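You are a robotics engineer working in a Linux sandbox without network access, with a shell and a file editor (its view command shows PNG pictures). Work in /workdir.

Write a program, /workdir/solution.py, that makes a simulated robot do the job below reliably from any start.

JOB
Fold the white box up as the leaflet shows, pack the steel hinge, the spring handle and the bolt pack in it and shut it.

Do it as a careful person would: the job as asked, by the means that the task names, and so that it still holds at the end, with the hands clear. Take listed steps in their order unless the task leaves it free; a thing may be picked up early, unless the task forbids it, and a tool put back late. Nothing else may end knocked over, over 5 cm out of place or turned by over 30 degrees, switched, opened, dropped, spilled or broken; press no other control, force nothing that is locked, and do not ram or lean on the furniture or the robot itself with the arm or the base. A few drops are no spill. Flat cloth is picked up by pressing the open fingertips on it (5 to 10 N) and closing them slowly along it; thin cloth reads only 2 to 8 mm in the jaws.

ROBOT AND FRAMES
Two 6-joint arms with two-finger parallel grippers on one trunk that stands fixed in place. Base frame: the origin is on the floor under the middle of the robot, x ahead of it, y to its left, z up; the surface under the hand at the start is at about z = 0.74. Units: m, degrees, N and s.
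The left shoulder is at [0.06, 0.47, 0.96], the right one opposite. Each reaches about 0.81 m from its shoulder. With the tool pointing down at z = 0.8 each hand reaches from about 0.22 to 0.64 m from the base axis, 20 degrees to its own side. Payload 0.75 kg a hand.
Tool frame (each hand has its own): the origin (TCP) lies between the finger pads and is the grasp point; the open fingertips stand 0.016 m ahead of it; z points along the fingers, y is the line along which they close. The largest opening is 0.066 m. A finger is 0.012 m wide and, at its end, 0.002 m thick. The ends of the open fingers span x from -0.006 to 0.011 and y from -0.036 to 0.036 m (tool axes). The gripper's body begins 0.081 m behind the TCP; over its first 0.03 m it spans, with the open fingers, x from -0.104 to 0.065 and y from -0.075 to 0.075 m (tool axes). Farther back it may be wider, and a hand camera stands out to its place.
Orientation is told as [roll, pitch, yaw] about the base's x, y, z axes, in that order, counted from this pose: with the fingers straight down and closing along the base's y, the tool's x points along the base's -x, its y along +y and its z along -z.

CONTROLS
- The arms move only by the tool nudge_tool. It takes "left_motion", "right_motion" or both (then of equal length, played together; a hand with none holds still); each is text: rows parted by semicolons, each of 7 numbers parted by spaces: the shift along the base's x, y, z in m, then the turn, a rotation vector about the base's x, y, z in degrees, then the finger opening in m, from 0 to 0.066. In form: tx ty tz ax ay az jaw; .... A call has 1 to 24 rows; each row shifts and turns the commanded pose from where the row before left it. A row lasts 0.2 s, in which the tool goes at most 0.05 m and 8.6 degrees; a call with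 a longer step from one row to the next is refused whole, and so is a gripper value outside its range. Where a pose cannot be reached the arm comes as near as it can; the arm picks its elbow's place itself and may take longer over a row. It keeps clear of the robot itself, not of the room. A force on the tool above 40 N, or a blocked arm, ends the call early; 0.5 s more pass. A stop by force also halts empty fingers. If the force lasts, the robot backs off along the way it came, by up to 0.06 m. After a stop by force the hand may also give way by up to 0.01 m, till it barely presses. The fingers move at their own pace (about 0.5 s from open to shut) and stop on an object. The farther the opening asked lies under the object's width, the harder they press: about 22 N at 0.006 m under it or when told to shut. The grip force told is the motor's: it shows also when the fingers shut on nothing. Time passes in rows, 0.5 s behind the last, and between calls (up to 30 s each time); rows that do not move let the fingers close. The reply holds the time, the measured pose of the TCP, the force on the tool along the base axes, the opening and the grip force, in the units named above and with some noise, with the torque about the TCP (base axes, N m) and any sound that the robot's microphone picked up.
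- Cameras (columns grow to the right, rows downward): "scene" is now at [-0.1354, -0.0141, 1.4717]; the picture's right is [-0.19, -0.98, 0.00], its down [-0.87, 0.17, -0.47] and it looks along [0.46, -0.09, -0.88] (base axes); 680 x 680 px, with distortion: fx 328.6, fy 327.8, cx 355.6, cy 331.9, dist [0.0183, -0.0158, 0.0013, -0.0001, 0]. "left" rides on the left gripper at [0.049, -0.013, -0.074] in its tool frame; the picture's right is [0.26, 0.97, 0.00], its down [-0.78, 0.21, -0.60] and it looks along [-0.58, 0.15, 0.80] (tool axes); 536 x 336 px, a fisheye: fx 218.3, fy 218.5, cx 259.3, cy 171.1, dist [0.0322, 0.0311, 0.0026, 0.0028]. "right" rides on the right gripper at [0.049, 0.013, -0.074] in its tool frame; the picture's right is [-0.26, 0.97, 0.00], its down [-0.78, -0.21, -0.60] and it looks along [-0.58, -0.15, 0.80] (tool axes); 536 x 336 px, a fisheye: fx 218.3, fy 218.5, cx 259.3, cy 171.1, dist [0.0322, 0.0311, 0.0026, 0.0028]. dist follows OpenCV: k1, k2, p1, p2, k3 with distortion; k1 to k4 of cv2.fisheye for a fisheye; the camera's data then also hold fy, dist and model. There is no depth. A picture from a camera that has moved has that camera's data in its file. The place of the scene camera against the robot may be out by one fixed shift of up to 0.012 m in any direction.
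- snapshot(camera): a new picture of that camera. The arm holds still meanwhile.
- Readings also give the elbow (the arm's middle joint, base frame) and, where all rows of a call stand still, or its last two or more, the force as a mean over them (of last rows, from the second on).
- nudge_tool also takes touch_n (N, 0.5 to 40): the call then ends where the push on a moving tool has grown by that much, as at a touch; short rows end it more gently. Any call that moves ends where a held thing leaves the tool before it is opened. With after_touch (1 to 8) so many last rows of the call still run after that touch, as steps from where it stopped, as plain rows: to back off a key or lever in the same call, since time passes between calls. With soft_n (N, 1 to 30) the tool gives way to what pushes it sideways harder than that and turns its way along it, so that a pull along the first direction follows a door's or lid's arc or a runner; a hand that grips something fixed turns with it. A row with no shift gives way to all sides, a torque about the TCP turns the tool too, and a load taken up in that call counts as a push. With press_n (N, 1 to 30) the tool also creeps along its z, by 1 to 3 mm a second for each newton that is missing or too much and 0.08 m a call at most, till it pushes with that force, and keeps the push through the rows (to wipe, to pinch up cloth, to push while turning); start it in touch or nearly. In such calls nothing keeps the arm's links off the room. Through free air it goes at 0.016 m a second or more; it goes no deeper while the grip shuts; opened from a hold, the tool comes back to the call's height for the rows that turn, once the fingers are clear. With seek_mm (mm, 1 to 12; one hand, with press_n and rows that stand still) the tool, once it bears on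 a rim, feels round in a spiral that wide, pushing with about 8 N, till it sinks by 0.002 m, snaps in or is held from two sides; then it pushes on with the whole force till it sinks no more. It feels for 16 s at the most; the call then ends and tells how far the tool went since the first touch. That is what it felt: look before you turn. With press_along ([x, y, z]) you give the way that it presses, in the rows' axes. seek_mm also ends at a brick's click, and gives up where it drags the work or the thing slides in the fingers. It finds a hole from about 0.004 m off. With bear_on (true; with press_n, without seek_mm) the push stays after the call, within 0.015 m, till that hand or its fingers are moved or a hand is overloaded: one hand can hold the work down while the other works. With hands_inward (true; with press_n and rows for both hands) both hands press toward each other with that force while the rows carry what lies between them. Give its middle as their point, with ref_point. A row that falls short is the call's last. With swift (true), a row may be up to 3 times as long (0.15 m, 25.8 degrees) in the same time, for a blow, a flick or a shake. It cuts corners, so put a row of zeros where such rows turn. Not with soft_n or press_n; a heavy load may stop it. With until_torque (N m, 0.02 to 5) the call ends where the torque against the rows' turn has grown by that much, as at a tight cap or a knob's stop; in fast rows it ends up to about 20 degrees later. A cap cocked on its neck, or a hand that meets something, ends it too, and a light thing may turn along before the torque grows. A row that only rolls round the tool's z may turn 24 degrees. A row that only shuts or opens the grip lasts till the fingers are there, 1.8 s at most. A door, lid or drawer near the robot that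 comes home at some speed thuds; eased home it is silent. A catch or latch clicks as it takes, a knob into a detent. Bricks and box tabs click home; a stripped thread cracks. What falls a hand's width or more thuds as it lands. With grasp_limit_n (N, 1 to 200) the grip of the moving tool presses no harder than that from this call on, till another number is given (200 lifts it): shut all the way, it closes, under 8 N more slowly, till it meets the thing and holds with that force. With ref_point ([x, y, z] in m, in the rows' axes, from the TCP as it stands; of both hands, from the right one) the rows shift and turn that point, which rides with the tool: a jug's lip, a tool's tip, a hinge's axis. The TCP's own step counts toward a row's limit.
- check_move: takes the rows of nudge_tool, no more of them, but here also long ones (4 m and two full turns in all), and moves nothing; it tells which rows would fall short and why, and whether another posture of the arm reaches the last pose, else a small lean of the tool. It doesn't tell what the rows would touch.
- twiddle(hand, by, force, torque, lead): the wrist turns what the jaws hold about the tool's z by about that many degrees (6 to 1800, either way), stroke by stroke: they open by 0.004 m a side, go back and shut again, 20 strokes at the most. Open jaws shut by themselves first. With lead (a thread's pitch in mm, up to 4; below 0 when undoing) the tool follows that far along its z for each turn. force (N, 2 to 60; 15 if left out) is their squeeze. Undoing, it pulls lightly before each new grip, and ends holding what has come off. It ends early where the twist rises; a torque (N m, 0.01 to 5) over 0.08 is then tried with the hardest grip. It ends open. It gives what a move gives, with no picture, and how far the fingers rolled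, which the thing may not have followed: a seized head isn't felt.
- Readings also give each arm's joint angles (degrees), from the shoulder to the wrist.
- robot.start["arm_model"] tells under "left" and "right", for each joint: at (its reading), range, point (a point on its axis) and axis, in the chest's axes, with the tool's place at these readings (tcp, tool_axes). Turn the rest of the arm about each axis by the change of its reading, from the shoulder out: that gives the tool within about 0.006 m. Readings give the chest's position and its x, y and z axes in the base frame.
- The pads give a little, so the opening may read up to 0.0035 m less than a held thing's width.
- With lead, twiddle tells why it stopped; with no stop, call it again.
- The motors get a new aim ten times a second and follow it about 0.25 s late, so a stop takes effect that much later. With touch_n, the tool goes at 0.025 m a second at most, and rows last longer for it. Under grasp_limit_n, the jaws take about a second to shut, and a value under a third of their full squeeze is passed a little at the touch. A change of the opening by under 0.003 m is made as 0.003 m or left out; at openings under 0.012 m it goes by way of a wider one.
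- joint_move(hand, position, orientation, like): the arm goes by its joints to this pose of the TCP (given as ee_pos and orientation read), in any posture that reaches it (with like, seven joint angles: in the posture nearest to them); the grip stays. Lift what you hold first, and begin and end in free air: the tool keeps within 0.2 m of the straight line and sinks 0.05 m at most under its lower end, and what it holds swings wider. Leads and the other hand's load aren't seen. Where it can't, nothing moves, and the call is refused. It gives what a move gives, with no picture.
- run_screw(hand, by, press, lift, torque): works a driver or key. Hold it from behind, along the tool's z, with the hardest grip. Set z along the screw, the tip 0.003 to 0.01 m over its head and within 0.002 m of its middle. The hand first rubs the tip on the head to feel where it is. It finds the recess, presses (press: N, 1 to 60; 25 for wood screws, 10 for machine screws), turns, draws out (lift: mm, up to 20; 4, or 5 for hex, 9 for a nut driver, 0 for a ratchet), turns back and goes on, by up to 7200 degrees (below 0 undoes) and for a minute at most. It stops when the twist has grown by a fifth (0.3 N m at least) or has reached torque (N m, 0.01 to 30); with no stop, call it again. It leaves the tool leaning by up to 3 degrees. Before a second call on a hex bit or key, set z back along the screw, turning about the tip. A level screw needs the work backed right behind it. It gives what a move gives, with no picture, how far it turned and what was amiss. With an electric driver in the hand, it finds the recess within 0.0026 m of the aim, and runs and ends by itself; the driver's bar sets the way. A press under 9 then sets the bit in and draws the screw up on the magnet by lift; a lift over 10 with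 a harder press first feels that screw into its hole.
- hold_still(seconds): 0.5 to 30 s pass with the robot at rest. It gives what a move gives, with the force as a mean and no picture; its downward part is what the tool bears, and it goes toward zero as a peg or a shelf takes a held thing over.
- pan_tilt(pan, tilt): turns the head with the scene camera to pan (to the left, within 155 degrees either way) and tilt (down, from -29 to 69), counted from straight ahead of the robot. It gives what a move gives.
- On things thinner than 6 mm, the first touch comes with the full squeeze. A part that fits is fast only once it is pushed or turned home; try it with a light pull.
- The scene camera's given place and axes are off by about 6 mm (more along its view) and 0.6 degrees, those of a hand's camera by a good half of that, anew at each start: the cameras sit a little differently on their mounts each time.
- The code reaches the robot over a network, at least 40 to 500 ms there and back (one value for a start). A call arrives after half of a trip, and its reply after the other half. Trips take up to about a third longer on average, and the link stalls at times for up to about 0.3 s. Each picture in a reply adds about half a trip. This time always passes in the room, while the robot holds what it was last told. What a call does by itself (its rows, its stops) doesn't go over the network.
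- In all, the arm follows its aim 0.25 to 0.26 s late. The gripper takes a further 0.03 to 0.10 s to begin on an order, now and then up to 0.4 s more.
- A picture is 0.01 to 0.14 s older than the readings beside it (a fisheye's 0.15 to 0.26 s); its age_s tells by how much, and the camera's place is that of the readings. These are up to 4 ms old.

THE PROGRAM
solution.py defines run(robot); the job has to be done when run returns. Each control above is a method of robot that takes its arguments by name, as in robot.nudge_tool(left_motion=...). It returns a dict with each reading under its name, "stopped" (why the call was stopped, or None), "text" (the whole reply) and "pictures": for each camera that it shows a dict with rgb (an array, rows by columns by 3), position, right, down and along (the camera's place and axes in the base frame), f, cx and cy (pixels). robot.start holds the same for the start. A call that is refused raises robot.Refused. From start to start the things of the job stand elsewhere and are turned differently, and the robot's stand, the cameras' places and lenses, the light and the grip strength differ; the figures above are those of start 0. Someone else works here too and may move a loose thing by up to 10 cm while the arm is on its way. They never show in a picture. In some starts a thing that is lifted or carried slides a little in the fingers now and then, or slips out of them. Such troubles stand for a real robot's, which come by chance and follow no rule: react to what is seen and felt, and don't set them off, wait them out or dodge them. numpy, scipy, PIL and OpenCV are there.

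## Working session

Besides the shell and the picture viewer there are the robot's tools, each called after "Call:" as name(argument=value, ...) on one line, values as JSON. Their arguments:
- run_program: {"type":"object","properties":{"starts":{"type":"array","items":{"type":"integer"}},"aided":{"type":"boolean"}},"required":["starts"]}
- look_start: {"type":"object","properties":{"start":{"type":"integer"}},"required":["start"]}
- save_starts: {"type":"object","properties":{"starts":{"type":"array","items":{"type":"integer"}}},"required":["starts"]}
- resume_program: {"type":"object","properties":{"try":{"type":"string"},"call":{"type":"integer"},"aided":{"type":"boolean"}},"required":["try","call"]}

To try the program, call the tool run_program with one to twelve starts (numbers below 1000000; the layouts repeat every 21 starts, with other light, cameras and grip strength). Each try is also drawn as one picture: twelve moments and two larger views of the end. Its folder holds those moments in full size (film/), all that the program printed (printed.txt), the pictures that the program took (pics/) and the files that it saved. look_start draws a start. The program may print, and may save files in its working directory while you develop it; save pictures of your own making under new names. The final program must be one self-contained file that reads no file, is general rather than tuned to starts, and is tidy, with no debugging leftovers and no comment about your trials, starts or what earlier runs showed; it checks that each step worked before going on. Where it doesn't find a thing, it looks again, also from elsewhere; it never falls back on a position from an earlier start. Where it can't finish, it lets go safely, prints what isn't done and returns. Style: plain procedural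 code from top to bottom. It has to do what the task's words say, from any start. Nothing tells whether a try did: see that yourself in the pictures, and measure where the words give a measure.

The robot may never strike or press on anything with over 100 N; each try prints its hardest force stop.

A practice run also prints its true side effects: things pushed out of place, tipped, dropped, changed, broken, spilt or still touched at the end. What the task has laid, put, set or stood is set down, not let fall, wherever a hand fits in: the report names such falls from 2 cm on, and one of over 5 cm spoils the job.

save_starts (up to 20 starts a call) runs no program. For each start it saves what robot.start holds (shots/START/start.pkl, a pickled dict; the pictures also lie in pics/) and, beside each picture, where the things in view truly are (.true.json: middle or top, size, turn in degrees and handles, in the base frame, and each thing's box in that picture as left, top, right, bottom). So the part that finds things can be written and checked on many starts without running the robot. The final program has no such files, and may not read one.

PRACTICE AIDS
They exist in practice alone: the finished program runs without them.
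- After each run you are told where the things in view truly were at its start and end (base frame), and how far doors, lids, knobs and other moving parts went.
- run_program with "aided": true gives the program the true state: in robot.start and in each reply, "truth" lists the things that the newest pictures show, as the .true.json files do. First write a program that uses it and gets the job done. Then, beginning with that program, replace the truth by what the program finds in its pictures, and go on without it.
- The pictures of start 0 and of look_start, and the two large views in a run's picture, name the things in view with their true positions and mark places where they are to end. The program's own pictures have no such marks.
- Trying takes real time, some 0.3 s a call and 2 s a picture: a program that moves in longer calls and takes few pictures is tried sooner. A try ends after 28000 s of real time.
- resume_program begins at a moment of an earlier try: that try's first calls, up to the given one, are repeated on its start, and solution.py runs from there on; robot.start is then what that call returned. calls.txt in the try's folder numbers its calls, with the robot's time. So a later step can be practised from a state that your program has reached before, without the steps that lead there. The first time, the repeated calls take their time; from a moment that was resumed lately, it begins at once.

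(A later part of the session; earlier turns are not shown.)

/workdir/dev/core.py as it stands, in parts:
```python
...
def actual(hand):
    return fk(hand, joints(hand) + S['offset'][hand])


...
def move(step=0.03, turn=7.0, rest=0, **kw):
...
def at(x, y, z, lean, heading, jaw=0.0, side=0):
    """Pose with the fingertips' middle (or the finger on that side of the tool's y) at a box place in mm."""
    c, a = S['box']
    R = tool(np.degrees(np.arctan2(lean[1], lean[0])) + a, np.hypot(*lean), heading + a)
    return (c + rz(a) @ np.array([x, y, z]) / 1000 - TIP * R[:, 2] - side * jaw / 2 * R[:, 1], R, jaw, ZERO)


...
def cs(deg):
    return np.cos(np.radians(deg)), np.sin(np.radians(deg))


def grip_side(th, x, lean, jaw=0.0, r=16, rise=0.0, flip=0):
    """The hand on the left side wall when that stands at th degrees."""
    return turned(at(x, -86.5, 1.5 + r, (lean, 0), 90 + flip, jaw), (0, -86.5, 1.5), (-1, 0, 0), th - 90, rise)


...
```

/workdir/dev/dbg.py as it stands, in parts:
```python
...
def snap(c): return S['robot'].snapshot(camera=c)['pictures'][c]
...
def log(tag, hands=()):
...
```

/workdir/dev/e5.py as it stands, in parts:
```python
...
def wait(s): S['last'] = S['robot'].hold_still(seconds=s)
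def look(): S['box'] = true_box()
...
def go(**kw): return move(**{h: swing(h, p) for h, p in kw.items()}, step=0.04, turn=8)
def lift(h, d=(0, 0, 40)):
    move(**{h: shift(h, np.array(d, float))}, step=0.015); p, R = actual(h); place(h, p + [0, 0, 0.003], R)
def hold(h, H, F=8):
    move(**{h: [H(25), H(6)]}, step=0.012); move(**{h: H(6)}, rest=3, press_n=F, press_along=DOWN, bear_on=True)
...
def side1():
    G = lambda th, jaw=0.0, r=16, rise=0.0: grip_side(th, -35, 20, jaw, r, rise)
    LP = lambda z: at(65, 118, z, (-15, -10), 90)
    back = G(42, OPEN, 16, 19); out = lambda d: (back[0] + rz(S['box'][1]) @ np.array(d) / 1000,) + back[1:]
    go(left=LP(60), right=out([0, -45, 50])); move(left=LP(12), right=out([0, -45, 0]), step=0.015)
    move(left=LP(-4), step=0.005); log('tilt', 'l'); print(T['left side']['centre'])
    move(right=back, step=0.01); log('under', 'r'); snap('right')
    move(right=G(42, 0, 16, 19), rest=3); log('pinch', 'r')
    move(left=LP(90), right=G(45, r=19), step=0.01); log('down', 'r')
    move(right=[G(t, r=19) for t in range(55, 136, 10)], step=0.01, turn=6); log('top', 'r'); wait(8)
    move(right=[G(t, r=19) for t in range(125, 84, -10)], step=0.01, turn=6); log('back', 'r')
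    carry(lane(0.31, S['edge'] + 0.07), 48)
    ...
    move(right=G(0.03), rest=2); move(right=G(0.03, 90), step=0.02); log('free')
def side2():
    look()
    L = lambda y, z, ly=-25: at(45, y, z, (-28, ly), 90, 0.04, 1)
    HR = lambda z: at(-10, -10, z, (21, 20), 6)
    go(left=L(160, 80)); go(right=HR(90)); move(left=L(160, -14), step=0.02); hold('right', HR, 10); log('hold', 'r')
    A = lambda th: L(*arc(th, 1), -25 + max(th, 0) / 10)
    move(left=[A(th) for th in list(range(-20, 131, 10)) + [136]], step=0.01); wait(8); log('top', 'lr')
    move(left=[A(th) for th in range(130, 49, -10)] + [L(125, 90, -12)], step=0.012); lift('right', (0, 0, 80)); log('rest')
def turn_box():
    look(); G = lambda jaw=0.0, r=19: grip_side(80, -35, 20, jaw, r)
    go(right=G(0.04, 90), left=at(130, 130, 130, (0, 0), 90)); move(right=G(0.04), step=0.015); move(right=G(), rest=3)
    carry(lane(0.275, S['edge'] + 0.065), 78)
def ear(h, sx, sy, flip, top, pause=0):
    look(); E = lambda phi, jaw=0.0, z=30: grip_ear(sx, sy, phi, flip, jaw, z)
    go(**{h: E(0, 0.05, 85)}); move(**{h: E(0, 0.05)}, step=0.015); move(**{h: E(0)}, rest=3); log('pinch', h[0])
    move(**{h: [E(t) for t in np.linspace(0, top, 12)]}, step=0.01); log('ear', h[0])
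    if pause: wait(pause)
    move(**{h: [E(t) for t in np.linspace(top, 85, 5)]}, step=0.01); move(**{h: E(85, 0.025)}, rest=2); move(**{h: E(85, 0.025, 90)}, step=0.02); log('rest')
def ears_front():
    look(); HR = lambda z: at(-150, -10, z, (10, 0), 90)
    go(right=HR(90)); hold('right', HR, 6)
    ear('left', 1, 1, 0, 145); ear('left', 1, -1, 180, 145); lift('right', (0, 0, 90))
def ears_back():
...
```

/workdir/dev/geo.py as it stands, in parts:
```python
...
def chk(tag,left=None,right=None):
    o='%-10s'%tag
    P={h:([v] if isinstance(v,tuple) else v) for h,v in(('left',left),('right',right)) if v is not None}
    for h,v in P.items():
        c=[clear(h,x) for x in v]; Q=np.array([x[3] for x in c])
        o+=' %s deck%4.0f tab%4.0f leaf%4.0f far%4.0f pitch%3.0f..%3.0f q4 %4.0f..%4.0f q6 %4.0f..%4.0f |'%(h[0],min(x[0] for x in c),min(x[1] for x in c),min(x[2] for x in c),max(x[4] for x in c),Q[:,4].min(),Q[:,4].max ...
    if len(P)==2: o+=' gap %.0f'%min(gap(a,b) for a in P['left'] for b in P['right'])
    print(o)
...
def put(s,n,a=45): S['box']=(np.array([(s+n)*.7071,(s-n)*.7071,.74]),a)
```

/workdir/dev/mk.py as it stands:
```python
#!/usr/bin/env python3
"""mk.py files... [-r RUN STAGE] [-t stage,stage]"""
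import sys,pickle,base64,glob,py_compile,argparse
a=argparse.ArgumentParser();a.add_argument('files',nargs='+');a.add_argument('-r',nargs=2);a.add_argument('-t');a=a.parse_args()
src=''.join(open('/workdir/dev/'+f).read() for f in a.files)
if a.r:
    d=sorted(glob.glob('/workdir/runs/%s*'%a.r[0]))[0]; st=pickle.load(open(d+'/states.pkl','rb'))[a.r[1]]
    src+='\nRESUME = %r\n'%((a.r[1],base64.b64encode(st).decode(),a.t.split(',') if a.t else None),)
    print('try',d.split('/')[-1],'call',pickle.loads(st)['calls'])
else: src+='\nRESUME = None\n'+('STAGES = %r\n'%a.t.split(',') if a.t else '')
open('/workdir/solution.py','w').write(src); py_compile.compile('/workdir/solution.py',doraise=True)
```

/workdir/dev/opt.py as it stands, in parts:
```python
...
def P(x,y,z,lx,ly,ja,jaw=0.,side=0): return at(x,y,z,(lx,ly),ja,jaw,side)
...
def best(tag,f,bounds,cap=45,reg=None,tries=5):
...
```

```bash
cd /workdir; grep -l -E "S1[3-9][0-9]|side 1[4-9][0-9]" runs/0*/printed.txt; grep -h -E "1[4-7][0-9]" runs/01[6-9]_start5/printed.txt runs/020_start5/printed.txt | cut -c1-190 | head -24; cat runs/029_start5/printed.txt | cut -c1-170 | tail -14
```

```text
runs/016_start5/printed.txt
runs/017_start5/printed.txt
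runs/021_start5/printed.txt
runs/027_start5/printed.txt
runs/028_start5/printed.txt
down    box 398 -147 a46 | | l 97,258,124 e -3,-2,4 F -0,-1,-1 | r -62,-40,1 e -2,0,-2 F -1,-1,11
top150  box 417 -58 a47 |RS142 RF-11 RB-11 | l -2,54,29 e -0,-3,7 F 1,11,12
140     box 416 -59 a47 |RS139 RF-8 RB-8 | l -2,56,30 e -2,1,3 F 4,15,6 | r -20,-51,-1 e -0,-1,-4 F -6,1,18
z20     box 417 -60 a47 |RS146 RF-25 RB-25 | l -2,53,26 e -2,1,6 F 4,18,11
z14     box 418 -60 a47 |RS151 RF-40 RB-40 | l -3,50,23 e -2,-2,10 F 3,15,14
z9      box 418 -61 a47 |RS158 RF-69 RB-69 | l -2,49,18 e -2,-4,10 F 3,11,11
z6      box 418 -61 a47 |RS160 RF-74 RB-74 | l -2,48,17 e -2,-5,12 F 4,13,13
press   box 418 -61 a47 |RS161 RF-79 RB-79 | l -2,47,16 e -2,-5,10 F 3,14,24
held    box 419 -61 a47 |RS162 RF-79 RB-79 | l -3,49,15 e -2,-4,10 F 1,4,26
near    box 419 -61 a47 |RS158 RF-68 RB-68 | l -0,72,9 e 0,-3,3 F -1,-4,27
5 131.4 76.1 0.6217320261437908
10 133.7 79.4 0.63672814755413
20 133.3 79.4 0.6387771520514883
30 133.8 79.4 0.6362179487179487
90 134.6 80.0 0.6369426751592357
lhold   box 417 -63 a47 |RS80 | l 1,-40,7 e -1,-3,4 F 2,11,20 | r -148,22,47 e -1,-1,2 F 4,1,-3
down    box 415 -62 a47 |RS43 | l 16,-11,13 e -0,-0,2 F -2,-8,-4 | r -2,-145,-0 e -2,-1,2 F -8,2,12
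push    box 415 -62 a47 |RS43 | r -2,-145,-0 e -2,-5,2 F -1,-3,8
down    box 404 -55 a48 |RS43 | l 18,-25,15 e -1,-0,4 F -1,-5,-2 | r -4,-157,-1 e -3,-0,2 F -15,4,17
push    box 404 -55 a48 |RS43 | r -3,-157,-0 e -2,-4,2 F -3,-5,10
off     box 397 -51 a49 |RS43 | l 18,-33,17 e -1,-1,6 F -0,-3,-2 | r -3,-172,21 e -1,1,-3 F -6,2,2
down    box 415 -64 a47 |RS43 | l 1,15,7 e 0,-3,3 F 2,8,17 | r -1,-143,-0 e -2,0,2 F -8,1,13
push    box 415 -64 a47 |RS43 | r -1,-143,-0 e -1,-4,2 F 1,-3,8
down    box 415 -64 a47 |RS43 LS1 | l 1,14,7 e -0,-4,4 F 1,6,16 | r -2,-144,-0 e -2,-0,2 F -10,0,13
 87 hold    s279 n264 a74 |RS80 LS79 RF70 LF74 RB85 LB84 | r -20,-12,0 e 1,1,-6 F -4,2,10 j0
 88 hook    s280 n264 a74 |RS80 LS79 RF70 LF74 RB85 LB84 FW4 WT5 IW5 | l 189,29,4 e 23,-8,-1 F 9,-2,-4 j0
 89 50      s280 n267 a73 |RS80 LS79 RF70 LF74 RB85 LB84 FW20 WT54 IW11 | l 141,22,69 e 6,-5,2 F 2,0,-4 j0
 90 90      s282 n269 a72 |RS72 LS75 RF78 LF80 RB85 LB84 FW60 WT59 IW10 | l 80,16,90 e 2,-3,2 F 5,7,2 j0
 91 roll    s282 n269 a72 |RS72 LS74 RF82 LF83 RB85 LB84 FW70 WT59 IW10 | l 65,15,88 e 1,-3,3 F 5,7,2 j0
 92 roll    s282 n269 a72 |RS72 LS74 RF94 LF92 RB85 LB84 FW79 WT59 IW10 | l 51,15,83 e -0,-3,5 F 5,5,4 j0
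 93 roll    s282 n269 a72 |RS75 LS76 RF108 LF106 RB85 LB84 FW88 WT59 IW12 | l 39,13,77 e -3,-4,8 F 3,4,5 j0
 94 roll    s282 n269 a72 |RS78 LS79 RF119 LF117 RB85 LB84 FW93 WT61 IW13 | l 32,13,70 e -8,-4,11 F 1,4,8 j0
```

```bash
cd /workdir/dev; cat > g4.py <<'E'
from opt import *
put(.31,.265,48)
def arc(th, sy, r=42): return sy * (86.5 + r * cs(th)[0]), 1.5 + r * cs(th)[1]
HR=at(-10,-10,0,(21,20),6)
L = lambda y, z, ly=-25: at(45, y, z, (-28, ly), 90, 0.04, 1)
chk('side2',[L(*arc(t,1),-25+max(t,0)/10) for t in range(-20,151,10)],HR)
f=lambda x,lx,ly0,ly1,ja,hx,hy,hlx,hly,hja:([P(x,*arc(t,-1,44),lx,ly0+(ly1-ly0)*(t-60)/90,ja) for t in (60,100,150)],[P(hx,hy,0,hlx,hly,hja)])
best('pull',f,[(20,65),(-40,0),(-30,0),(-20,10),(0,180),(-60,0),(-15,15),(0,40),(-20,25),(-30,120)])
f=lambda x,lx,ly0,ly1,ja,hx,hy,hlx,hly,hja:([P(hx,hy,0,hlx,hly,hja)],[P(x,*arc(t,-1,44),lx,ly0+(ly1-ly0)*(t-60)/90,ja) for t in (60,100,150)])
best('push',f,[(-50,0),(0,40),(0,30),(0,20),(0,180),(0,40),(-10,30),(-30,0),(-30,0),(-30,120)])
E
python3 g4.py
```

```text
side2      l deck 113 tab  29 leaf 378 far 487 pitch 31.. 52 q4   38..  82 q6    7..  60 | r deck 174 tab  56 leaf 240 far 520 pitch 38.. 38 q4   33..  33 q6   60..  60 | gap 53
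pull [ 46. -24. -30. -18.  95. -60.  14.  16.  -5. 120.] min 65
           l deck 221 tab  68 leaf 325 far 556 pitch 42.. 50 q4   34..  39 q6   66..  71 | r deck  74 tab  57 leaf 355 far 497 pitch 39.. 39 q4  -13.. -13 q6   -8..  -8 | gap 67
pull [ 32. -26. -30. -13. 107. -42.   8.  26. -16.  17.] min 65
           l deck 218 tab  63 leaf 272 far 556 pitch 42.. 57 q4   32..  41 q6   78..  88 | r deck  92 tab  46 leaf 348 far 493 pitch 36.. 36 q4  -40.. -40 q6  121.. 121 | gap 66
push [-44.  19.  22.  19. 153.  39.   8. -18. -12.  74.] min 67
           l deck 200 tab  67 leaf 365 far 498 pitch 44.. 44 q4   27..  27 q6   55..  55 | r deck 163 tab  64 leaf 210 far 503 pitch 39.. 47 q4   32..  35 q6  -97.. -89 | gap 67
push [-26.  20.  13.   2.  66.  37.  15. -27. -15.  56.] min 65
           l deck 191 tab  50 leaf 372 far 486 pitch 44.. 44 q4   43..  43 q6   21..  21 | r deck 161 tab  78 leaf 209 far 511 pitch 36.. 43 q4    3..  24 q6    0..  25 | gap 65
```

```bash
cd /workdir/dev; cp e5.py e6.py; python3 - <<'E'
s=open('e6.py').read()
s=s.replace("log('top', 'r'); wait(8)\n    move(right=[G(t, r=19) for t in range(125, 84, -10)]","log('top', 'r')\n    move(right=[G(t, r=19) for t in range(125, 84, -10)]")
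a=s.index('def side2'); b=s.index('def turn_box')
s=s[:a]+'''def side2():
    look()
    L = lambda y, z, ly=-25: at(42, y, z, (-28, ly), 90, 0.04, 1)
    HR = lambda z: at(-25, -3, z, (24, 5), 10)
    go(left=L(160, 80)); go(right=HR(90)); move(left=L(160, -14), step=0.02); hold('right', HR, 10); log('hold', 'r')
    A = lambda th: L(*arc(th, 1), -25 + max(th, 0) / 10)
    move(left=[A(th) for th in list(range(-20, 141, 10)) + [148]], step=0.01); wait(8); log('top', 'lr')
    move(left=[A(th) for th in range(140, 69, -10)] + [L(110, 90, -15)], step=0.012); log('rest')
    L = lambda y, z, ly=-30: at(42, y, z, (-26, ly), 95)
    A = lambda th: L(*arc(th, -1, 44), -30 + (th - 60) / 6)
    go(left=L(-130, 90)); move(left=L(-130, 45), step=0.015)
    move(left=[A(th) for th in list(range(60, 141, 10)) + [148]], step=0.01); wait(8); log('top', 'lr')
    move(left=[A(th) for th in range(140, 69, -10)] + [L(-110, 90)], step=0.012); lift('right', (0, 0, 80)); log('rest')
'''+s[b:]
s=s.replace("ear('left', 1, 1, 0, 145); ear('left', 1, -1, 180, 145)","ear('left', 1, 1, 0, 148, 8); ear('left', 1, -1, 180, 148, 8)")
s=s.replace("G = lambda jaw=0.0, r=19: grip_side(80,","G = lambda jaw=0.0, r=19: grip_side(87,")
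open('e6.py','w').write(s)
E
./mk.py core.py dbg.py e6.py -r 028 side1
```

```text
try 028_start5 call 11
```

Call:
resume_program(try="028_start5", call=11, aided=true)

```text
start 5: the program ran to its end; ended at 251 s after 95 calls; force stops 0; side effects: kit box is still touched; kit box inner is still touched; picture: runs/031_start5/film.png
truly, at the start (base frame, m): white box middle [0.398, -0.147, 0.742], turned 136.0 degrees; steel hinge middle [0.549, 0.127, 0.749], turned -122.0 degrees; white box inside top [0.397, -0.148, 0.743], turned 136.0 degrees; spring handle middle [0.584, 0.012, 0.752], turned -151.0 degrees; bolt pack middle [0.63, -0.174, 0.75], turned -111.0 degrees; white box left back ear middle [0.404, -0.303, 0.741], turned to 0.0 degrees (shut 90.0, open 0.0); white box left side middle [0.479, -0.226, 0.742], turned to 0.0 degrees (shut 90.0, open 0.0); white box back wall middle [0.322, -0.225, 0.741], turned to 0.0 degrees (shut 90.0, open 0.0); white box left lid wing middle [0.322, -0.372, 0.741], turned to 0.0 degrees (shut 90.0, open 0.0); leaflet middle [0.504, -0.495, 0.873], turned -136.0 degrees; white box lid middle [0.251, -0.298, 0.741], turned to 0.0 degrees (shut 90.0, open 0.0); white box right front ear middle [0.392, 0.009, 0.742], turned to -0.0 degrees (shut 90.0, open 0.0); white box right side middle [0.317, -0.068, 0.742], turned to -0.0 degrees (shut 90.0, open 0.0); white box left front ear middle [0.554, -0.149, 0.742], turned to -0.0 degrees (shut 90.0, open 0.0); white box right back ear middle [0.242, -0.145, 0.741], turned to 0.0 degrees (shut 90.0, open 0.0); white box front wall middle [0.474, -0.07, 0.742], turned to -0.0 degrees (shut 90.0, open 0.0)
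truly, at the end (base frame, m): white box middle [0.386, 0.01, 0.741], turned 163.0 degrees; steel hinge middle [0.586, 0.185, 0.749], turned -130.0 degrees; white box inside top [0.386, 0.008, 0.743], turned 163.0 degrees; spring handle middle [0.619, 0.07, 0.752], turned 129.0 degrees; bolt pack middle [0.63, -0.174, 0.75], turned -111.0 degrees; white box inner wall middle [0.4, 0.057, 0.798], turned to 41.4 degrees (shut 90.0, open 0.0); white box wall top middle [0.409, 0.084, 0.797], turned to 48.5 degrees (shut 90.0, open 0.0); white box front wall middle [0.41, 0.087, 0.768], turned to 91.3 degrees (shut 90.0, open 0.0); white box left back ear middle [0.421, -0.086, 0.772], turned to 84.3 degrees (shut 90.0, open 0.0); white box right front ear middle [0.347, 0.096, 0.772], turned to 105.4 degrees (shut 90.0, open 0.0); white box left side middle [0.472, -0.017, 0.768], turned to 82.2 degrees (shut 90.0, open 0.0); white box left front ear middle [0.466, 0.059, 0.772], turned to 104.6 degrees (shut 90.0, open 0.0); white box back wall middle [0.354, -0.094, 0.741], turned to 0.1 degrees (shut 90.0, open 0.0); white box right back ear middle [0.304, -0.049, 0.772], turned to 85.6 degrees (shut 90.0, open 0.0); white box right side middle [0.3, 0.037, 0.768], turned to 82.2 degrees (shut 90.0, open 0.0); white box lid middle [0.324, -0.192, 0.742], turned to -0.1 degrees (shut 90.0, open 0.0)
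truly, parts that move: white box left back ear turns from 90 (shut) to 0 (open) degrees: 0 at the start, -4.6 to 144.2 on the way, 84.3 at the end; white box left side turns from 90 (shut) to 0 (open) degrees: 0 at the start, 0 to 136.9 on the way, 82.2 at the end; white box back wall turns from 90 (shut) to 0 (open) degrees: 0 at the start, -1.6 to 0.5 on the way, 0.1 at the end; white box left lid wing turns from 90 (shut) to 0 (open) degrees: 0 at the start, 0 to 0.1 on the way, 0.1 at the end; white box lid turns from 90 (shut) to 0 (open) degrees: 0 at the start, -0.1 to 1.2 on the way, -0.1 at the end; white box right front ear turns from 90 (shut) to 0 (open) degrees: -0 at the start, -19.4 to 139.1 on the way, 105.4 at the end; white box right side turns from 90 (shut) to 0 (open) degrees: -0 at the start, -4 to 143.2 on the way, 82.2 at the end; white box left front ear turns from 90 (shut) to 0 (open) degrees: -0 at the start, -4.6 to 144.9 on the way, 104.6 at the end
6,-2,-0 e 3,-2,-6 F -4,-0,12 j0
 39 rest    s311 n264 a50 |RS84 LS81 RF-7 LF-1 RB-7 LB-1
 43 carried s276 n257 a78 TILT1 |RS84 LS84 RF-7 LF-1 RB-7 LB-1 | r -39,-88,17 e -1,2,-4 F -5,5,2 j2
 45 free    s276 n257 a78 |RS84 LS81 RF-7 LF-1 RB-7 LB-1
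 51 pinch   s277 n259 a77 |RS88 LS81 LF-1 RB-7 LB-1 | l 103,91,30 e -1,-1,-0 F -0,2,8 j2
 52 ear     s279 n261 a76 |RS84 LS81 RF138 LF-1 RB-7 LB-1 | l 56,75,32 e 3,-6,1 F -2,-3,3 j2
 56 rest    s279 n261 a76 |RS84 LS81 RF82 LF-1 RB-7 LB-1
 59 pinch   s280 n262 a76 |RS84 LS85 RF82 LF-1 RB-7 LB-1 BW-2 LID1 | l 106,-87,30 e 1,-0,0 F 2,5,8 j2
 60 ear     s281 n263 a75 |RS84 LS86 RF82 LF144 RB-7 LB-1 | l 55,-69,33 e -0,1,2 F 9,11,2 j2
 64 rest    s281 n263 a75 |RS84 LS81 RF82 LF86 RB-7 LB-1
 72 pinch   s280 n264 a75 |RS84 LS87 RF82 LF86 RB-7 | r -109,-87,24 e -3,1,-6 F -2,0,4 j2
 73 ear     s279 n265 a74 |RS84 LS85 RF82 LF86 RB-7 LB144 | r -53,-70,27 e 0,5,-4 F -8,5,2 j2
 77 rest    s280 n266 a74 |RS84 LS82 RF82 LF86 RB-7 LB84
 80 pinch   s280 n266 a74 |RS87 LS82 RF82 LF86 LB84 | r -109,89,26 e -4,1,-4 F -3,-0,5 j2
 81 ear     s275 n271 a76 TILT1 |RS86 LS81 RF82 LF86 RB146 LB84 | r -49,71,29 e -3,-7,-2 F -3,-1,1 j2
 85 rest    s274 n265 a74 |RS85 LS81 RF82 LF86 RB86 LB84
 93 hold    s278 n264 a74 |RS85 LS81 RF82 LF86 RB86 LB84 | r -20,-13,0 e 0,1,-6 F -8,3,13 j0
 94 hook    s279 n264 a74 |RS85 LS81 RF82 LF86 RB86 LB84 FW13 WT8 IW7 | l 179,31,16 e 6,-3,-1 F 2,-6,-6 j0
 95 50      s280 n266 a73 |RS85 LS81 RF82 LF86 RB86 LB84 FW44 WT12 IW11 | l 145,19,78 e 7,-7,5 F 4,1,-1 j0
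 96 80      s280 n266 a73 |RS83 LS81 RF87 LF87 RB86 LB84 FW78 WT7 IW6 | l 96,12,95 e 3,-5,3 F 4,5,2 j0
 97 roll    s280 n266 a73 |RS83 LS81 RF89 LF89 RB86 LB84 FW89 WT6 IW6 | l 79,10,95 e 1,-3,3 F 4,6,2 j0
 98 roll    s280 n266 a73 |RS82 LS81 RF96 LF95 RB86 LB84 FW91 WT10 IW8 | l 71,7,92 e 7,-6,2 F 7,7,2 j0
 99 roll    s280 n266 a73 |RS82 LS81 RF109 LF106 RB86 LB84 FW93 WT20 IW12 | l 62,2,86 e 12,-11,4 F 7,5,4 j0
100 roll    s280 n266 a73 |RS82 LS81 RF109 LF106 RB86 LB84 FW93 WT47 IW12 | l 50,1,75 e 9,-12,5 F 6,5,4 j0
101 roll    s280 n266 a73 |RS82 LS81 RF110 LF106 RB86 LB84 FW93 WT53 IW22 | l 47,1,67 e 9,-12,9 F 8,7,11 j0
102 roll    s280 n266 a73 |RS82 LS82 RF110 LF106 RB86 LB84 FW93 WT48 IW38 | l 45,-1,62 e 7,-13,12 F 6,1,15 j0
103 roll    s280 n266 a73 |RS82 LS82 RF107 LF106 RB86 LB84 FW92 WT47 IW41 | l 45,-1,61 e -0,-13,16 F -2,-6,10 j0
104 roll    s280 n266 a73 |RS82 LS82 RF106 LF105 RB86 LB84 FW92 WT48 IW41 | l 47,2,62 e -6,-10,19 F -5,-8,6 j0
```

```bash
cd /workdir/dev; python3 - <<'E'
s=open('e6.py').read()
a=s.index('def B(x')
s=s[:a]+'''def servo(h, poses, tag, gain=0.7, most=0.014, step=0.006):
    extra = np.zeros(3)
    for pose in poses:
        ok = move(**{h: (pose[0] + extra,) + pose[1:]}, step=step)
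        miss = pose[0] - actual(h)[0]
        extra = np.clip(extra + gain * miss, -most, most); log(tag, h[0])
        if not ok: break
def B(x, z, jaw=0.0, lean=-10): return at(x, 8, z, (lean, -10), 0, jaw, -1)
def roll():
    servo('left', [B(x, z) for x, z in ((82, 92), (70, 90), (58, 86), (50, 81), (56, 76), (55, 68))], 'roll')
    servo('left', [B(x, z, j / 1000, -5) for x, z, j in ((53, 61, 45), (51, 53, 45), (50, 45, 42), (51, 37, 39), (55, 29, 33), (60, 22, 26))], 'down', most=0.008)
    move(left=at(78, 8, 18, (-3, -10), 0, 0.012), step=0.005, rest=2); log('squeeze', 'l')
    move(left=at(78, 8, 18, (-3, -10), 0, 0.0), step=0.005, rest=2); log('squeeze', 'l')
    move(left=at(78, 8, 18, (-3, -10), 0, 0.04), step=0.005, rest=2); log('open', 'l')
    snap('scene'); snap('right')
STAGES = ['setup', 'bring', 'side1', 'side2', 'turn_box', 'ears_front', 'ears_back', 'front', 'roll']
'''
open('e6.py','w').write(s)
E
./mk.py core.py dbg.py e6.py -r 031 roll; head -20 ../runs/031_start5/printed.txt | cut -c1-170
```

```text
try 031_start5 call 96
 15 tilt    s274 n262 a52 TILT7 |RS-1 | l 65,116,-3 e -1,-1,1 F 0,4,4 j0
[0.468, -0.06, 0.763]
 16 under   s274 n262 a52 TILT7 |RS-1 | r -37,-99,25 e -3,0,-6 F 6,-3,-4 j66
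 18 pinch   s273 n255 a53 TILT6 |RS-4 LS33 | r -38,-104,29 e -2,3,-2 F 8,-4,-3 j2
 19 down    s272 n257 a53 |RS-1 LS42 | r -37,-105,14 e -2,1,-1 F -2,-1,7 j2
 20 top     s277 n262 a52 |RS-1 LS134 | r -37,-69,16 e 1,5,1 F -6,0,5 j2
 21 back    s274 n263 a53 |RS-1 LS85 | r -36,-88,22 e 1,-0,2 F -7,1,7 j2
 22 carried s309 n264 a50 |RS-1 LS85 | r -37,-88,22 e 0,1,1 F -10,1,6 j2
 24 free    s309 n262 a50 |RS-1 LS68
 29 hold    s311 n262 a50 |RS-1 LS68 | r -27,-3,-0 e 1,0,-6 F -9,0,14 j0
 31 top     s313 n267 a49 |RS143 LS67 RF-19 RB-19 | l 41,36,31 e 1,-1,4 F 1,10,7 j41 | r -26,-2,-0 e 2,-4,-7 F -6,-2,12 j0
 32 rest    s313 n267 a49 |RS84 LS67 RF-7 RB-7
 36 top     s313 n265 a50 |RS84 LS137 RF-7 LF-5 RB-7 LB-5 | l 39,-54,35 e 1,-8,10 F -1,2,5 j0 | r -26,-2,-0 e 3,-2,-6 F -4,-0,12 j0
 39 rest    s311 n264 a50 |RS84 LS81 RF-7 LF-1 RB-7 LB-1
 43 carried s276 n257 a78 TILT1 |RS84 LS84 RF-7 LF-1 RB-7 LB-1 | r -39,-88,17 e -1,2,-4 F -5,5,2 j2
 45 free    s276 n257 a78 |RS84 LS81 RF-7 LF-1 RB-7 LB-1
 51 pinch   s277 n259 a77 |RS88 LS81 LF-1 RB-7 LB-1 | l 103,91,30 e -1,-1,-0 F -0,2,8 j2
 52 ear     s279 n261 a76 |RS84 LS81 RF138 LF-1 RB-7 LB-1 | l 56,75,32 e 3,-6,1 F -2,-3,3 j2
 56 rest    s279 n261 a76 |RS84 LS81 RF82 LF-1 RB-7 LB-1
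 59 pinch   s280 n262 a76 |RS84 LS85 RF82 LF-1 RB-7 LB-1 BW-2 LID1 | l 106,-87,30 e 1,-0,0 F 2,5,8 j2
```

Call:
resume_program(try="031_start5", call=96, aided=true)

```text
start 5: the program ran to its end; ended at 261 s after 16 calls; force stops 1, the hardest at 40 N; side effects: kit box inner is still touched; picture: runs/032_start5/film.png
truly, at the start (base frame, m): white box middle [0.398, -0.147, 0.742], turned 136.0 degrees; steel hinge middle [0.549, 0.127, 0.749], turned -122.0 degrees; white box inside top [0.397, -0.148, 0.743], turned 136.0 degrees; spring handle middle [0.584, 0.012, 0.752], turned -151.0 degrees; bolt pack middle [0.63, -0.174, 0.75], turned -111.0 degrees; white box left back ear middle [0.404, -0.303, 0.741], turned to 0.0 degrees (shut 90.0, open 0.0); white box left side middle [0.479, -0.226, 0.742], turned to 0.0 degrees (shut 90.0, open 0.0); white box back wall middle [0.322, -0.225, 0.741], turned to 0.0 degrees (shut 90.0, open 0.0); white box left lid wing middle [0.322, -0.372, 0.741], turned to 0.0 degrees (shut 90.0, open 0.0); leaflet middle [0.504, -0.495, 0.873], turned -136.0 degrees; white box lid middle [0.251, -0.298, 0.741], turned to 0.0 degrees (shut 90.0, open 0.0); white box right front ear middle [0.392, 0.009, 0.742], turned to -0.0 degrees (shut 90.0, open 0.0); white box right side middle [0.317, -0.068, 0.742], turned to -0.0 degrees (shut 90.0, open 0.0); white box left front ear middle [0.554, -0.149, 0.742], turned to -0.0 degrees (shut 90.0, open 0.0); white box right back ear middle [0.242, -0.145, 0.741], turned to 0.0 degrees (shut 90.0, open 0.0); white box front wall middle [0.474, -0.07, 0.742], turned to -0.0 degrees (shut 90.0, open 0.0)
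truly, at the end (base frame, m): white box middle [0.393, -0.024, 0.741], turned 161.0 degrees; steel hinge middle [0.586, 0.185, 0.749], turned -130.0 degrees; white box inside top [0.392, -0.026, 0.743], turned 161.0 degrees; spring handle middle [0.619, 0.07, 0.752], turned 129.0 degrees; bolt pack middle [0.63, -0.174, 0.75], turned -111.0 degrees; white box wall top middle [0.418, 0.05, 0.796], turned to 55.9 degrees (shut 90.0, open 0.0); white box inner wall middle [0.41, 0.025, 0.808], turned to 12.1 degrees (shut 90.0, open 0.0); white box front wall middle [0.419, 0.053, 0.768], turned to 90.3 degrees (shut 90.0, open 0.0); white box right front ear middle [0.362, 0.068, 0.77], turned to 91.9 degrees (shut 90.0, open 0.0); white box left side middle [0.477, -0.053, 0.768], turned to 85.4 degrees (shut 90.0, open 0.0); white box left front ear middle [0.474, 0.029, 0.77], turned to 93.7 degrees (shut 90.0, open 0.0); white box right side middle [0.31, 0.005, 0.768], turned to 86.7 degrees (shut 90.0, open 0.0); white box left back ear middle [0.423, -0.12, 0.77], turned to 84.0 degrees (shut 90.0, open 0.0); white box right back ear middle [0.311, -0.081, 0.77], turned to 85.2 degrees (shut 90.0, open 0.0); white box back wall middle [0.357, -0.126, 0.742], turned to 0.1 degrees (shut 90.0, open 0.0); white box lid middle [0.324, -0.224, 0.742], turned to -0.1 degrees (shut 90.0, open 0.0)
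truly, parts that move: white box left back ear turns from 90 (shut) to 0 (open) degrees: 0 at the start, -4.6 to 144.2 on the way, 84 at the end; white box left side turns from 90 (shut) to 0 (open) degrees: 0 at the start, 0 to 136.9 on the way, 85.4 at the end; white box back wall turns from 90 (shut) to 0 (open) degrees: 0 at the start, -1.6 to 0.5 on the way, 0.1 at the end; white box left lid wing turns from 90 (shut) to 0 (open) degrees: 0 at the start, 0 to 0.1 on the way, 0.1 at the end; white box lid turns from 90 (shut) to 0 (open) degrees: 0 at the start, -0.1 to 1.2 on the way, -0.1 at the end; white box right front ear turns from 90 (shut) to 0 (open) degrees: -0 at the start, -19.4 to 139.1 on the way, 91.9 at the end; white box right side turns from 90 (shut) to 0 (open) degrees: -0 at the start, -4 to 143.2 on the way, 86.7 at the end; white box left front ear turns from 90 (shut) to 0 (open) degrees: -0 at the start, -4.6 to 144.9 on the way, 93.7 at the end
 98 roll    s280 n266 a73 |RS82 LS81 RF89 LF89 RB86 LB84 FW89 WT6 IW6 | l 79,10,95 e 1,-3,3 F 4,5,1 j0
 99 roll    s280 n266 a73 |RS82 LS81 RF95 LF94 RB86 LB84 FW91 WT10 IW8 | l 71,8,91 e 7,-7,3 F 6,5,1 j0
100 roll    s280 n266 a73 |RS82 LS81 RF109 LF106 RB86 LB84 FW93 WT21 IW12 | l 61,7,86 e 12,-11,3 F 8,5,4 j0
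101 roll    s280 n266 a73 |RS82 LS81 RF113 LF108 RB86 LB84 FW93 WT41 IW11 | l 47,8,82 e 11,-14,4 F 7,4,2 j0
102 roll    s280 n266 a73 |RS82 LS81 RF105 LF102 RB86 LB84 FW92 WT51 IW11 | l 44,15,77 e 3,-9,4 F -3,-7,2 j0
103 roll    s280 n266 a73 |RS82 LS82 RF101 LF102 RB86 LB84 FW92 WT56 IW15 | l 43,16,71 e -1,-6,7 F 2,2,6 j0
104 down    s280 n266 a73 |RS83 LS83 RF100 LF100 RB86 LB84 FW89 WT63 IW16 | l 59,12,67 e -11,-0,8 F 2,5,5 j45
105 down    s280 n266 a73 |RS85 LS84 RF94 LF95 RB86 LB84 FW85 WT66 IW29 | l 64,11,57 e -13,-2,12 F -2,1,14 j46
106 down    s280 n266 a73 |RS85 LS85 RF98 LF101 RB86 LB84 FW91 WT65 IW24 | l 60,11,57 e -14,-2,22 F 5,14,27 j43
   !! 107 ['stopped in row 2 (left hand): the force on the tool passed its limit at 40 N (the readings are from after the stop); the commanded pose is now the measured one']
107 down    s281 n268 a72 |RS85 LS85 RF101 LF101 RB86 LB84 FW91 WT65 IW24 | l 61,11,58 e 0,0,0 F 1,2,7 j40
108 squeeze s276 n281 a71 |RS86 LS86 RF97 LF98 RB85 LB84 FW91 WT70 IW17 | l 69,10,60 e -14,-17,41 F 7,13,28 j12
109 squeeze s274 n285 a71 |RS87 LS87 RF97 LF98 RB85 LB84 FW91 WT76 IW12 | l 74,10,59 e -12,-19,41 F 4,8,26 j0
   !! 110 ["left hand out of reach, approached as far as the arm can: row 1 (row 1: the arm can't take that pose from this posture; short by 0.0 m and 4.0 degrees)"]
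110 open    s261 n295 a71 |RS87 LS85 RF92 LF94 RB85 LB84 FW90 WT56 IW12 | l 94,10,61 e 0,0,0 F 0,-1,2 j40
```

```bash
cd /workdir/dev; python3 - <<'E'
s=open('e6.py').read()
a=s.index('def roll')
s=s[:a]+'''def roll():
    servo('left', [B(x, z, 0.06, -18) for x, z in ((95, 92), (80, 92), (66, 89), (54, 83), (48, 75), (54, 68), (56, 61))], 'roll')
    servo('left', [B(x, z, j / 1000, t) for x, z, j, t in ((58, 54, 60, -15), (56, 46, 58, -12), (54, 38, 52, -9), (54, 30, 42, -6), (59, 23, 30, -4))], 'down', most=0.008)
    move(left=at(78, 8, 18, (-3, -10), 0, 0.012), step=0.005, rest=2); log('squeeze', 'l')
    move(left=at(78, 8, 18, (-3, -10), 0, 0.0), step=0.005, rest=2); log('squeeze', 'l')
    move(left=at(78, 8, 18, (-3, -10), 0, 0.04), step=0.005, rest=2); log('open', 'l')
    snap('scene'); snap('right')
STAGES = ['setup', 'bring', 'side1', 'side2', 'turn_box', 'ears_front', 'ears_back', 'front', 'roll']
'''
open('e6.py','w').write(s)
E
./mk.py core.py dbg.py e6.py -r 031 roll
```

```text
try 031_start5 call 96
```

Call:
resume_program(try="031_start5", call=96, aided=true)

```text
start 5: the program ran to its end; ended at 260 s after 18 calls; force stops 0; side effects: kit box is still touched; kit box inner is still touched; picture: runs/033_start5/film.png
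truly, at the start (base frame, m): white box middle [0.398, -0.147, 0.742], turned 136.0 degrees; steel hinge middle [0.549, 0.127, 0.749], turned -122.0 degrees; white box inside top [0.397, -0.148, 0.743], turned 136.0 degrees; spring handle middle [0.584, 0.012, 0.752], turned -151.0 degrees; bolt pack middle [0.63, -0.174, 0.75], turned -111.0 degrees; white box left back ear middle [0.404, -0.303, 0.741], turned to 0.0 degrees (shut 90.0, open 0.0); white box left side middle [0.479, -0.226, 0.742], turned to 0.0 degrees (shut 90.0, open 0.0); white box back wall middle [0.322, -0.225, 0.741], turned to 0.0 degrees (shut 90.0, open 0.0); white box left lid wing middle [0.322, -0.372, 0.741], turned to 0.0 degrees (shut 90.0, open 0.0); leaflet middle [0.504, -0.495, 0.873], turned -136.0 degrees; white box lid middle [0.251, -0.298, 0.741], turned to 0.0 degrees (shut 90.0, open 0.0); white box right front ear middle [0.392, 0.009, 0.742], turned to -0.0 degrees (shut 90.0, open 0.0); white box right side middle [0.317, -0.068, 0.742], turned to -0.0 degrees (shut 90.0, open 0.0); white box left front ear middle [0.554, -0.149, 0.742], turned to -0.0 degrees (shut 90.0, open 0.0); white box right back ear middle [0.242, -0.145, 0.741], turned to 0.0 degrees (shut 90.0, open 0.0); white box front wall middle [0.474, -0.07, 0.742], turned to -0.0 degrees (shut 90.0, open 0.0)
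truly, at the end (base frame, m): white box middle [0.387, 0.011, 0.741], turned 163.0 degrees; steel hinge middle [0.586, 0.185, 0.749], turned -130.0 degrees; white box inside top [0.387, 0.01, 0.743], turned 163.0 degrees; spring handle middle [0.619, 0.07, 0.752], turned 129.0 degrees; bolt pack middle [0.63, -0.174, 0.75], turned -111.0 degrees; white box inner wall middle [0.406, 0.07, 0.774], turned to 56.4 degrees (shut 90.0, open 0.0); white box front wall middle [0.412, 0.09, 0.768], turned to 88.1 degrees (shut 90.0, open 0.0); white box wall top middle [0.411, 0.087, 0.795], turned to 89.2 degrees (shut 90.0, open 0.0); white box right front ear middle [0.356, 0.103, 0.768], turned to 89.5 degrees (shut 90.0, open 0.0); white box left back ear middle [0.418, -0.083, 0.768], turned to 84.3 degrees (shut 90.0, open 0.0); white box left front ear middle [0.466, 0.069, 0.768], turned to 89.5 degrees (shut 90.0, open 0.0); white box left side middle [0.47, -0.015, 0.768], turned to 89.4 degrees (shut 90.0, open 0.0); white box back wall middle [0.355, -0.092, 0.741], turned to 0.1 degrees (shut 90.0, open 0.0); white box right back ear middle [0.308, -0.048, 0.768], turned to 85.6 degrees (shut 90.0, open 0.0); white box right side middle [0.305, 0.037, 0.768], turned to 89.5 degrees (shut 90.0, open 0.0); white box lid middle [0.324, -0.19, 0.742], turned to -0.1 degrees (shut 90.0, open 0.0)
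truly, parts that move: white box left back ear turns from 90 (shut) to 0 (open) degrees: 0 at the start, 0 to 84.3 on the way, 84.3 at the end; white box left side turns from 90 (shut) to 0 (open) degrees: 0 at the start, 0 to 90.5 on the way, 89.4 at the end; white box back wall turns from 90 (shut) to 0 (open) degrees: 0 at the start, 0 to 0.1 on the way, 0.1 at the end; white box left lid wing turns from 90 (shut) to 0 (open) degrees: 0 at the start, 0 to 0 on the way, 0 at the end; white box lid turns from 90 (shut) to 0 (open) degrees: 0 at the start, -0.1 to 0 on the way, -0.1 at the end; white box right front ear turns from 90 (shut) to 0 (open) degrees: -0 at the start, -0 to 110.2 on the way, 89.5 at the end; white box right side turns from 90 (shut) to 0 (open) degrees: -0 at the start, -0 to 89.9 on the way, 89.5 at the end; white box left front ear turns from 90 (shut) to 0 (open) degrees: -0 at the start, -0 to 106.8 on the way, 89.5 at the end
 98 roll    s280 n266 a73 |RS82 LS81 RF88 LF88 RB86 LB84 FW84 WT5 IW4 | l 119,11,87 e -0,-2,4 F -2,-7,-2 j60
 99 roll    s280 n266 a73 |RS82 LS81 RF90 LF91 RB86 LB84 FW90 WT5 IW4 | l 108,9,84 e 3,-6,4 F 4,4,2 j60
100 roll    s280 n266 a73 |RS82 LS81 RF106 LF103 RB86 LB84 FW92 WT14 IW11 | l 96,8,81 e 8,-9,4 F 6,5,4 j60
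101 roll    s280 n266 a73 |RS82 LS81 RF110 LF107 RB86 LB84 FW93 WT34 IW13 | l 84,9,73 e 12,-11,3 F 7,5,3 j60
102 roll    s280 n266 a73 |RS82 LS81 RF110 LF106 RB86 LB84 FW93 WT52 IW11 | l 71,11,66 e 9,-11,4 F 6,3,4 j60
103 roll    s280 n266 a73 |RS82 LS82 RF104 LF105 RB86 LB84 FW92 WT59 IW13 | l 69,15,61 e 1,-8,6 F -1,-5,5 j60
104 roll    s280 n266 a73 |RS83 LS83 RF104 LF105 RB86 LB84 FW92 WT60 IW17 | l 69,15,57 e -7,-6,11 F -2,-4,8 j61
105 down    s280 n266 a73 |RS84 LS84 RF102 LF104 RB86 LB84 FW90 WT65 IW21 | l 70,14,55 e -12,1,8 F 1,8,7 j61
106 down    s280 n266 a73 |RS90 LS90 RF89 LF92 RB86 LB84 FW85 WT89 IW23 | l 76,13,42 e -12,1,7 F -0,6,7 j58
107 down    s281 n265 a73 |RS90 LS90 RF89 LF89 RB86 LB84 FW86 WT86 IW43 | l 75,9,34 e -8,-2,6 F 2,5,5 j53
108 down    s281 n266 a73 |RS90 LS90 RF90 LF90 RB86 LB84 FW88 WT90 IW48 | l 70,11,28 e -7,-3,6 F 1,4,4 j42
109 down    s282 n265 a73 |RS90 LS90 RF90 LF90 RB86 LB84 FW88 WT96 IW51 | l 68,11,23 e -6,-5,7 F 2,3,6 j30
110 squeeze s281 n266 a73 |RS90 LS90 RF90 LF90 RB86 LB84 FW89 WT94 IW67 | l 73,11,22 e 1,-3,4 F 4,7,6 j20
111 squeeze s281 n266 a73 |RS90 LS90 RF90 LF90 RB86 LB84 FW89 WT94 IW68 | l 73,11,22 e 1,-3,4 F 5,7,7 j20
112 open    s281 n266 a73 |RS90 LS89 RF90 LF90 RB86 LB84 FW88 WT89 IW56 | l 70,10,21 e -2,-4,3 F 1,2,3 j40
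```

```bash
cd /workdir/dev; python3 - <<'E'
s=open('e6.py').read()
a=s.index("    move(left=at(78, 8, 18, (-3, -10), 0, 0.012)")
s=s[:a]+'''def click():
    Q = lambda z, t, j: at(76, 8, z, (t, -10), 0, j)
    move(left=[Q(14, 0, 0.04), Q(6, 0, 0.04)], step=0.005, rest=1); log('low', 'l')
    for z, t, j in ((8, -2, .03), (10, -5, .022), (12, -8, .016), (14, -10, 0.0), (17, -13, 0.0), (20, -16, 0)):
        move(left=Q(z, t, j), step=0.005, rest=1); log('squeeze', 'l')
    move(left=Q(20, -5, 0.04), step=0.005, rest=2); log('open', 'l')
STAGES = ['setup', 'bring', 'side1', 'side2', 'turn_box', 'ears_front', 'ears_back', 'front', 'roll', 'click']
'''
s=s.replace("log(tag, h[0])\n        if not ok: break","\n        if not ok: break\n    log(tag, h[0])")
open('e6.py','w').write(s)
E
./mk.py core.py dbg.py e6.py -r 031 roll
```

```text
try 031_start5 call 96
```

Call:
resume_program(try="031_start5", call=96, aided=true)

```text
start 5: the program ran to its end; ended at 267 s after 21 calls; force stops 0; side effects: kit box is still touched; kit box front is still touched; kit box inner is still touched; picture: runs/034_start5/film.png
truly, at the start (base frame, m): white box middle [0.398, -0.147, 0.742], turned 136.0 degrees; steel hinge middle [0.549, 0.127, 0.749], turned -122.0 degrees; white box inside top [0.397, -0.148, 0.743], turned 136.0 degrees; spring handle middle [0.584, 0.012, 0.752], turned -151.0 degrees; bolt pack middle [0.63, -0.174, 0.75], turned -111.0 degrees; white box left back ear middle [0.404, -0.303, 0.741], turned to 0.0 degrees (shut 90.0, open 0.0); white box left side middle [0.479, -0.226, 0.742], turned to 0.0 degrees (shut 90.0, open 0.0); white box back wall middle [0.322, -0.225, 0.741], turned to 0.0 degrees (shut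 90.0, open 0.0); white box left lid wing middle [0.322, -0.372, 0.741], turned to 0.0 degrees (shut 90.0, open 0.0); leaflet middle [0.504, -0.495, 0.873], turned -136.0 degrees; white box lid middle [0.251, -0.298, 0.741], turned to 0.0 degrees (shut 90.0, open 0.0); white box right front ear middle [0.392, 0.009, 0.742], turned to -0.0 degrees (shut 90.0, open 0.0); white box right side middle [0.317, -0.068, 0.742], turned to -0.0 degrees (shut 90.0, open 0.0); white box left front ear middle [0.554, -0.149, 0.742], turned to -0.0 degrees (shut 90.0, open 0.0); white box right back ear middle [0.242, -0.145, 0.741], turned to 0.0 degrees (shut 90.0, open 0.0); white box front wall middle [0.474, -0.07, 0.742], turned to -0.0 degrees (shut 90.0, open 0.0)
truly, at the end (base frame, m): white box middle [0.388, 0.012, 0.741], turned 163.0 degrees; steel hinge middle [0.586, 0.185, 0.749], turned -130.0 degrees; white box inside top [0.387, 0.01, 0.743], turned 163.0 degrees; spring handle middle [0.619, 0.07, 0.752], turned 129.0 degrees; bolt pack middle [0.63, -0.174, 0.75], turned -111.0 degrees; white box inner wall middle [0.405, 0.069, 0.782], turned to 72.9 degrees (shut 90.0, open 0.0); white box wall top middle [0.412, 0.091, 0.796], turned to 59.8 degrees (shut 90.0, open 0.0); white box front wall middle [0.413, 0.092, 0.768], turned to 85.5 degrees (shut 90.0, open 0.0); white box right front ear middle [0.355, 0.104, 0.769], turned to 89.2 degrees (shut 90.0, open 0.0); white box left front ear middle [0.467, 0.069, 0.769], turned to 89.2 degrees (shut 90.0, open 0.0); white box left back ear middle [0.419, -0.083, 0.769], turned to 84.2 degrees (shut 90.0, open 0.0); white box left side middle [0.471, -0.014, 0.768], turned to 87.7 degrees (shut 90.0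, open 0.0); white box back wall middle [0.355, -0.092, 0.742], turned to 0.1 degrees (shut 90.0, open 0.0); white box right back ear middle [0.308, -0.048, 0.769], turned to 85.5 degrees (shut 90.0, open 0.0); white box right side middle [0.304, 0.038, 0.768], turned to 87.7 degrees (shut 90.0, open 0.0); white box lid middle [0.324, -0.19, 0.742], turned to -0.1 degrees (shut 90.0, open 0.0)
truly, parts that move: white box left back ear turns from 90 (shut) to 0 (open) degrees: 0 at the start, 0 to 84.3 on the way, 84.2 at the end; white box left side turns from 90 (shut) to 0 (open) degrees: 0 at the start, 0 to 90.3 on the way, 87.7 at the end; white box back wall turns from 90 (shut) to 0 (open) degrees: 0 at the start, -0.4 to 0.1 on the way, 0.1 at the end; white box left lid wing turns from 90 (shut) to 0 (open) degrees: 0 at the start, 0 to 0 on the way, 0 at the end; white box lid turns from 90 (shut) to 0 (open) degrees: 0 at the start, -0.1 to 0 on the way, -0.1 at the end; white box right front ear turns from 90 (shut) to 0 (open) degrees: -0 at the start, -0 to 114 on the way, 89.2 at the end; white box right side turns from 90 (shut) to 0 (open) degrees: -0 at the start, -0 to 89.7 on the way, 87.7 at the end; white box left front ear turns from 90 (shut) to 0 (open) degrees: -0 at the start, -0 to 108.1 on the way, 89.2 at the end
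104 roll    s280 n266 a73 |RS83 LS83 RF104 LF104 RB86 LB84 FW91 WT62 IW17 | l 69,15,57 e -8,-5,11 F -3,-2,9 j61
109 down    s281 n266 a73 |RS89 LS89 RF90 LF90 RB86 LB84 FW88 WT88 IW62 | l 69,12,22 e -6,-4,6 F 2,5,5 j30
110 low     s281 n266 a73 |RS89 LS89 RF90 LF90 RB86 LB84 FW88 WT87 IW56 | l 63,12,10 e -7,-2,4 F 1,3,3 j40
111 squeeze s281 n266 a73 |RS89 LS89 RF90 LF90 RB86 LB84 FW89 WT90 IW68 | l 69,12,9 e -2,-2,1 F -6,-8,-4 j29
   !! 112 ['stopped in row 2 (left hand): the held thing left the tool; the commanded pose is now the measured one']
112 squeeze s281 n266 a73 |RS89 LS89 RF90 LF90 RB86 LB84 FW89 WT77 IW88 | l 72,12,10 e 0,0,0 F 0,-3,1 j22
113 squeeze s282 n267 a72 |RS89 LS88 RF90 LF90 RB86 LB84 FW89 WT72 IW100 | l 75,11,15 e 6,-4,3 F -2,-5,-7 j15
114 squeeze s282 n267 a73 |RS89 LS88 RF90 LF90 RB86 LB84 FW90 WT70 IW109 | l 77,10,15 e 7,-5,1 F -2,-7,-5 j11
115 squeeze s282 n267 a73 |RS89 LS88 RF90 LF90 RB86 LB84 FW90 WT68 IW108 | l 76,10,16 e 6,-5,-1 F -4,-9,-4 j12
116 squeeze s283 n266 a73 |RS89 LS88 RF90 LF90 RB86 LB84 FW90 WT66 IW108 | l 75,10,16 e 6,-5,-4 F -3,-10,-7 j14
117 open    s283 n266 a73 |RS88 LS88 RF89 LF89 RB86 LB84 FW86 WT60 IW73 | l 65,6,32 e -4,-8,12 F 4,5,2 j40
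```

```bash
cd /workdir/dev; python3 - <<'E'
s=open('e6.py').read()
a=s.index("def click")
s=s[:a]+'''def click():
    Q = lambda z, t, j: at(77, 8, z, (t, -10), 0, j)
    move(left=[Q(14, 0, 0.04), Q(8, 0, 0.04)], step=0.005, rest=1); log('low', 'l')
    for z, t, j in ((10, -3, .03), (12, -6, 0), (12, -6, 0), (10, 0, 0), (7, 6, 0), (4, 10, 0.0)):
        move(left=Q(z, t, j), step=0.005, rest=2); log('squeeze', 'l')
    move(left=Q(8, 0, 0.03), step=0.005, rest=2); log('open', 'l')
    move(left=Q(80, -10, 0.03), step=0.015); lift('right', (0, 0, 80)); log('off'); snap('scene'); snap('left')
STAGES = ['setup', 'bring', 'side1', 'side2', 'turn_box', 'ears_front', 'ears_back', 'front', 'roll', 'click']
'''
open('e6.py','w').write(s)
E
./mk.py core.py dbg.py e6.py -r 034 click
```

```text
try 034_start5 call 109
```

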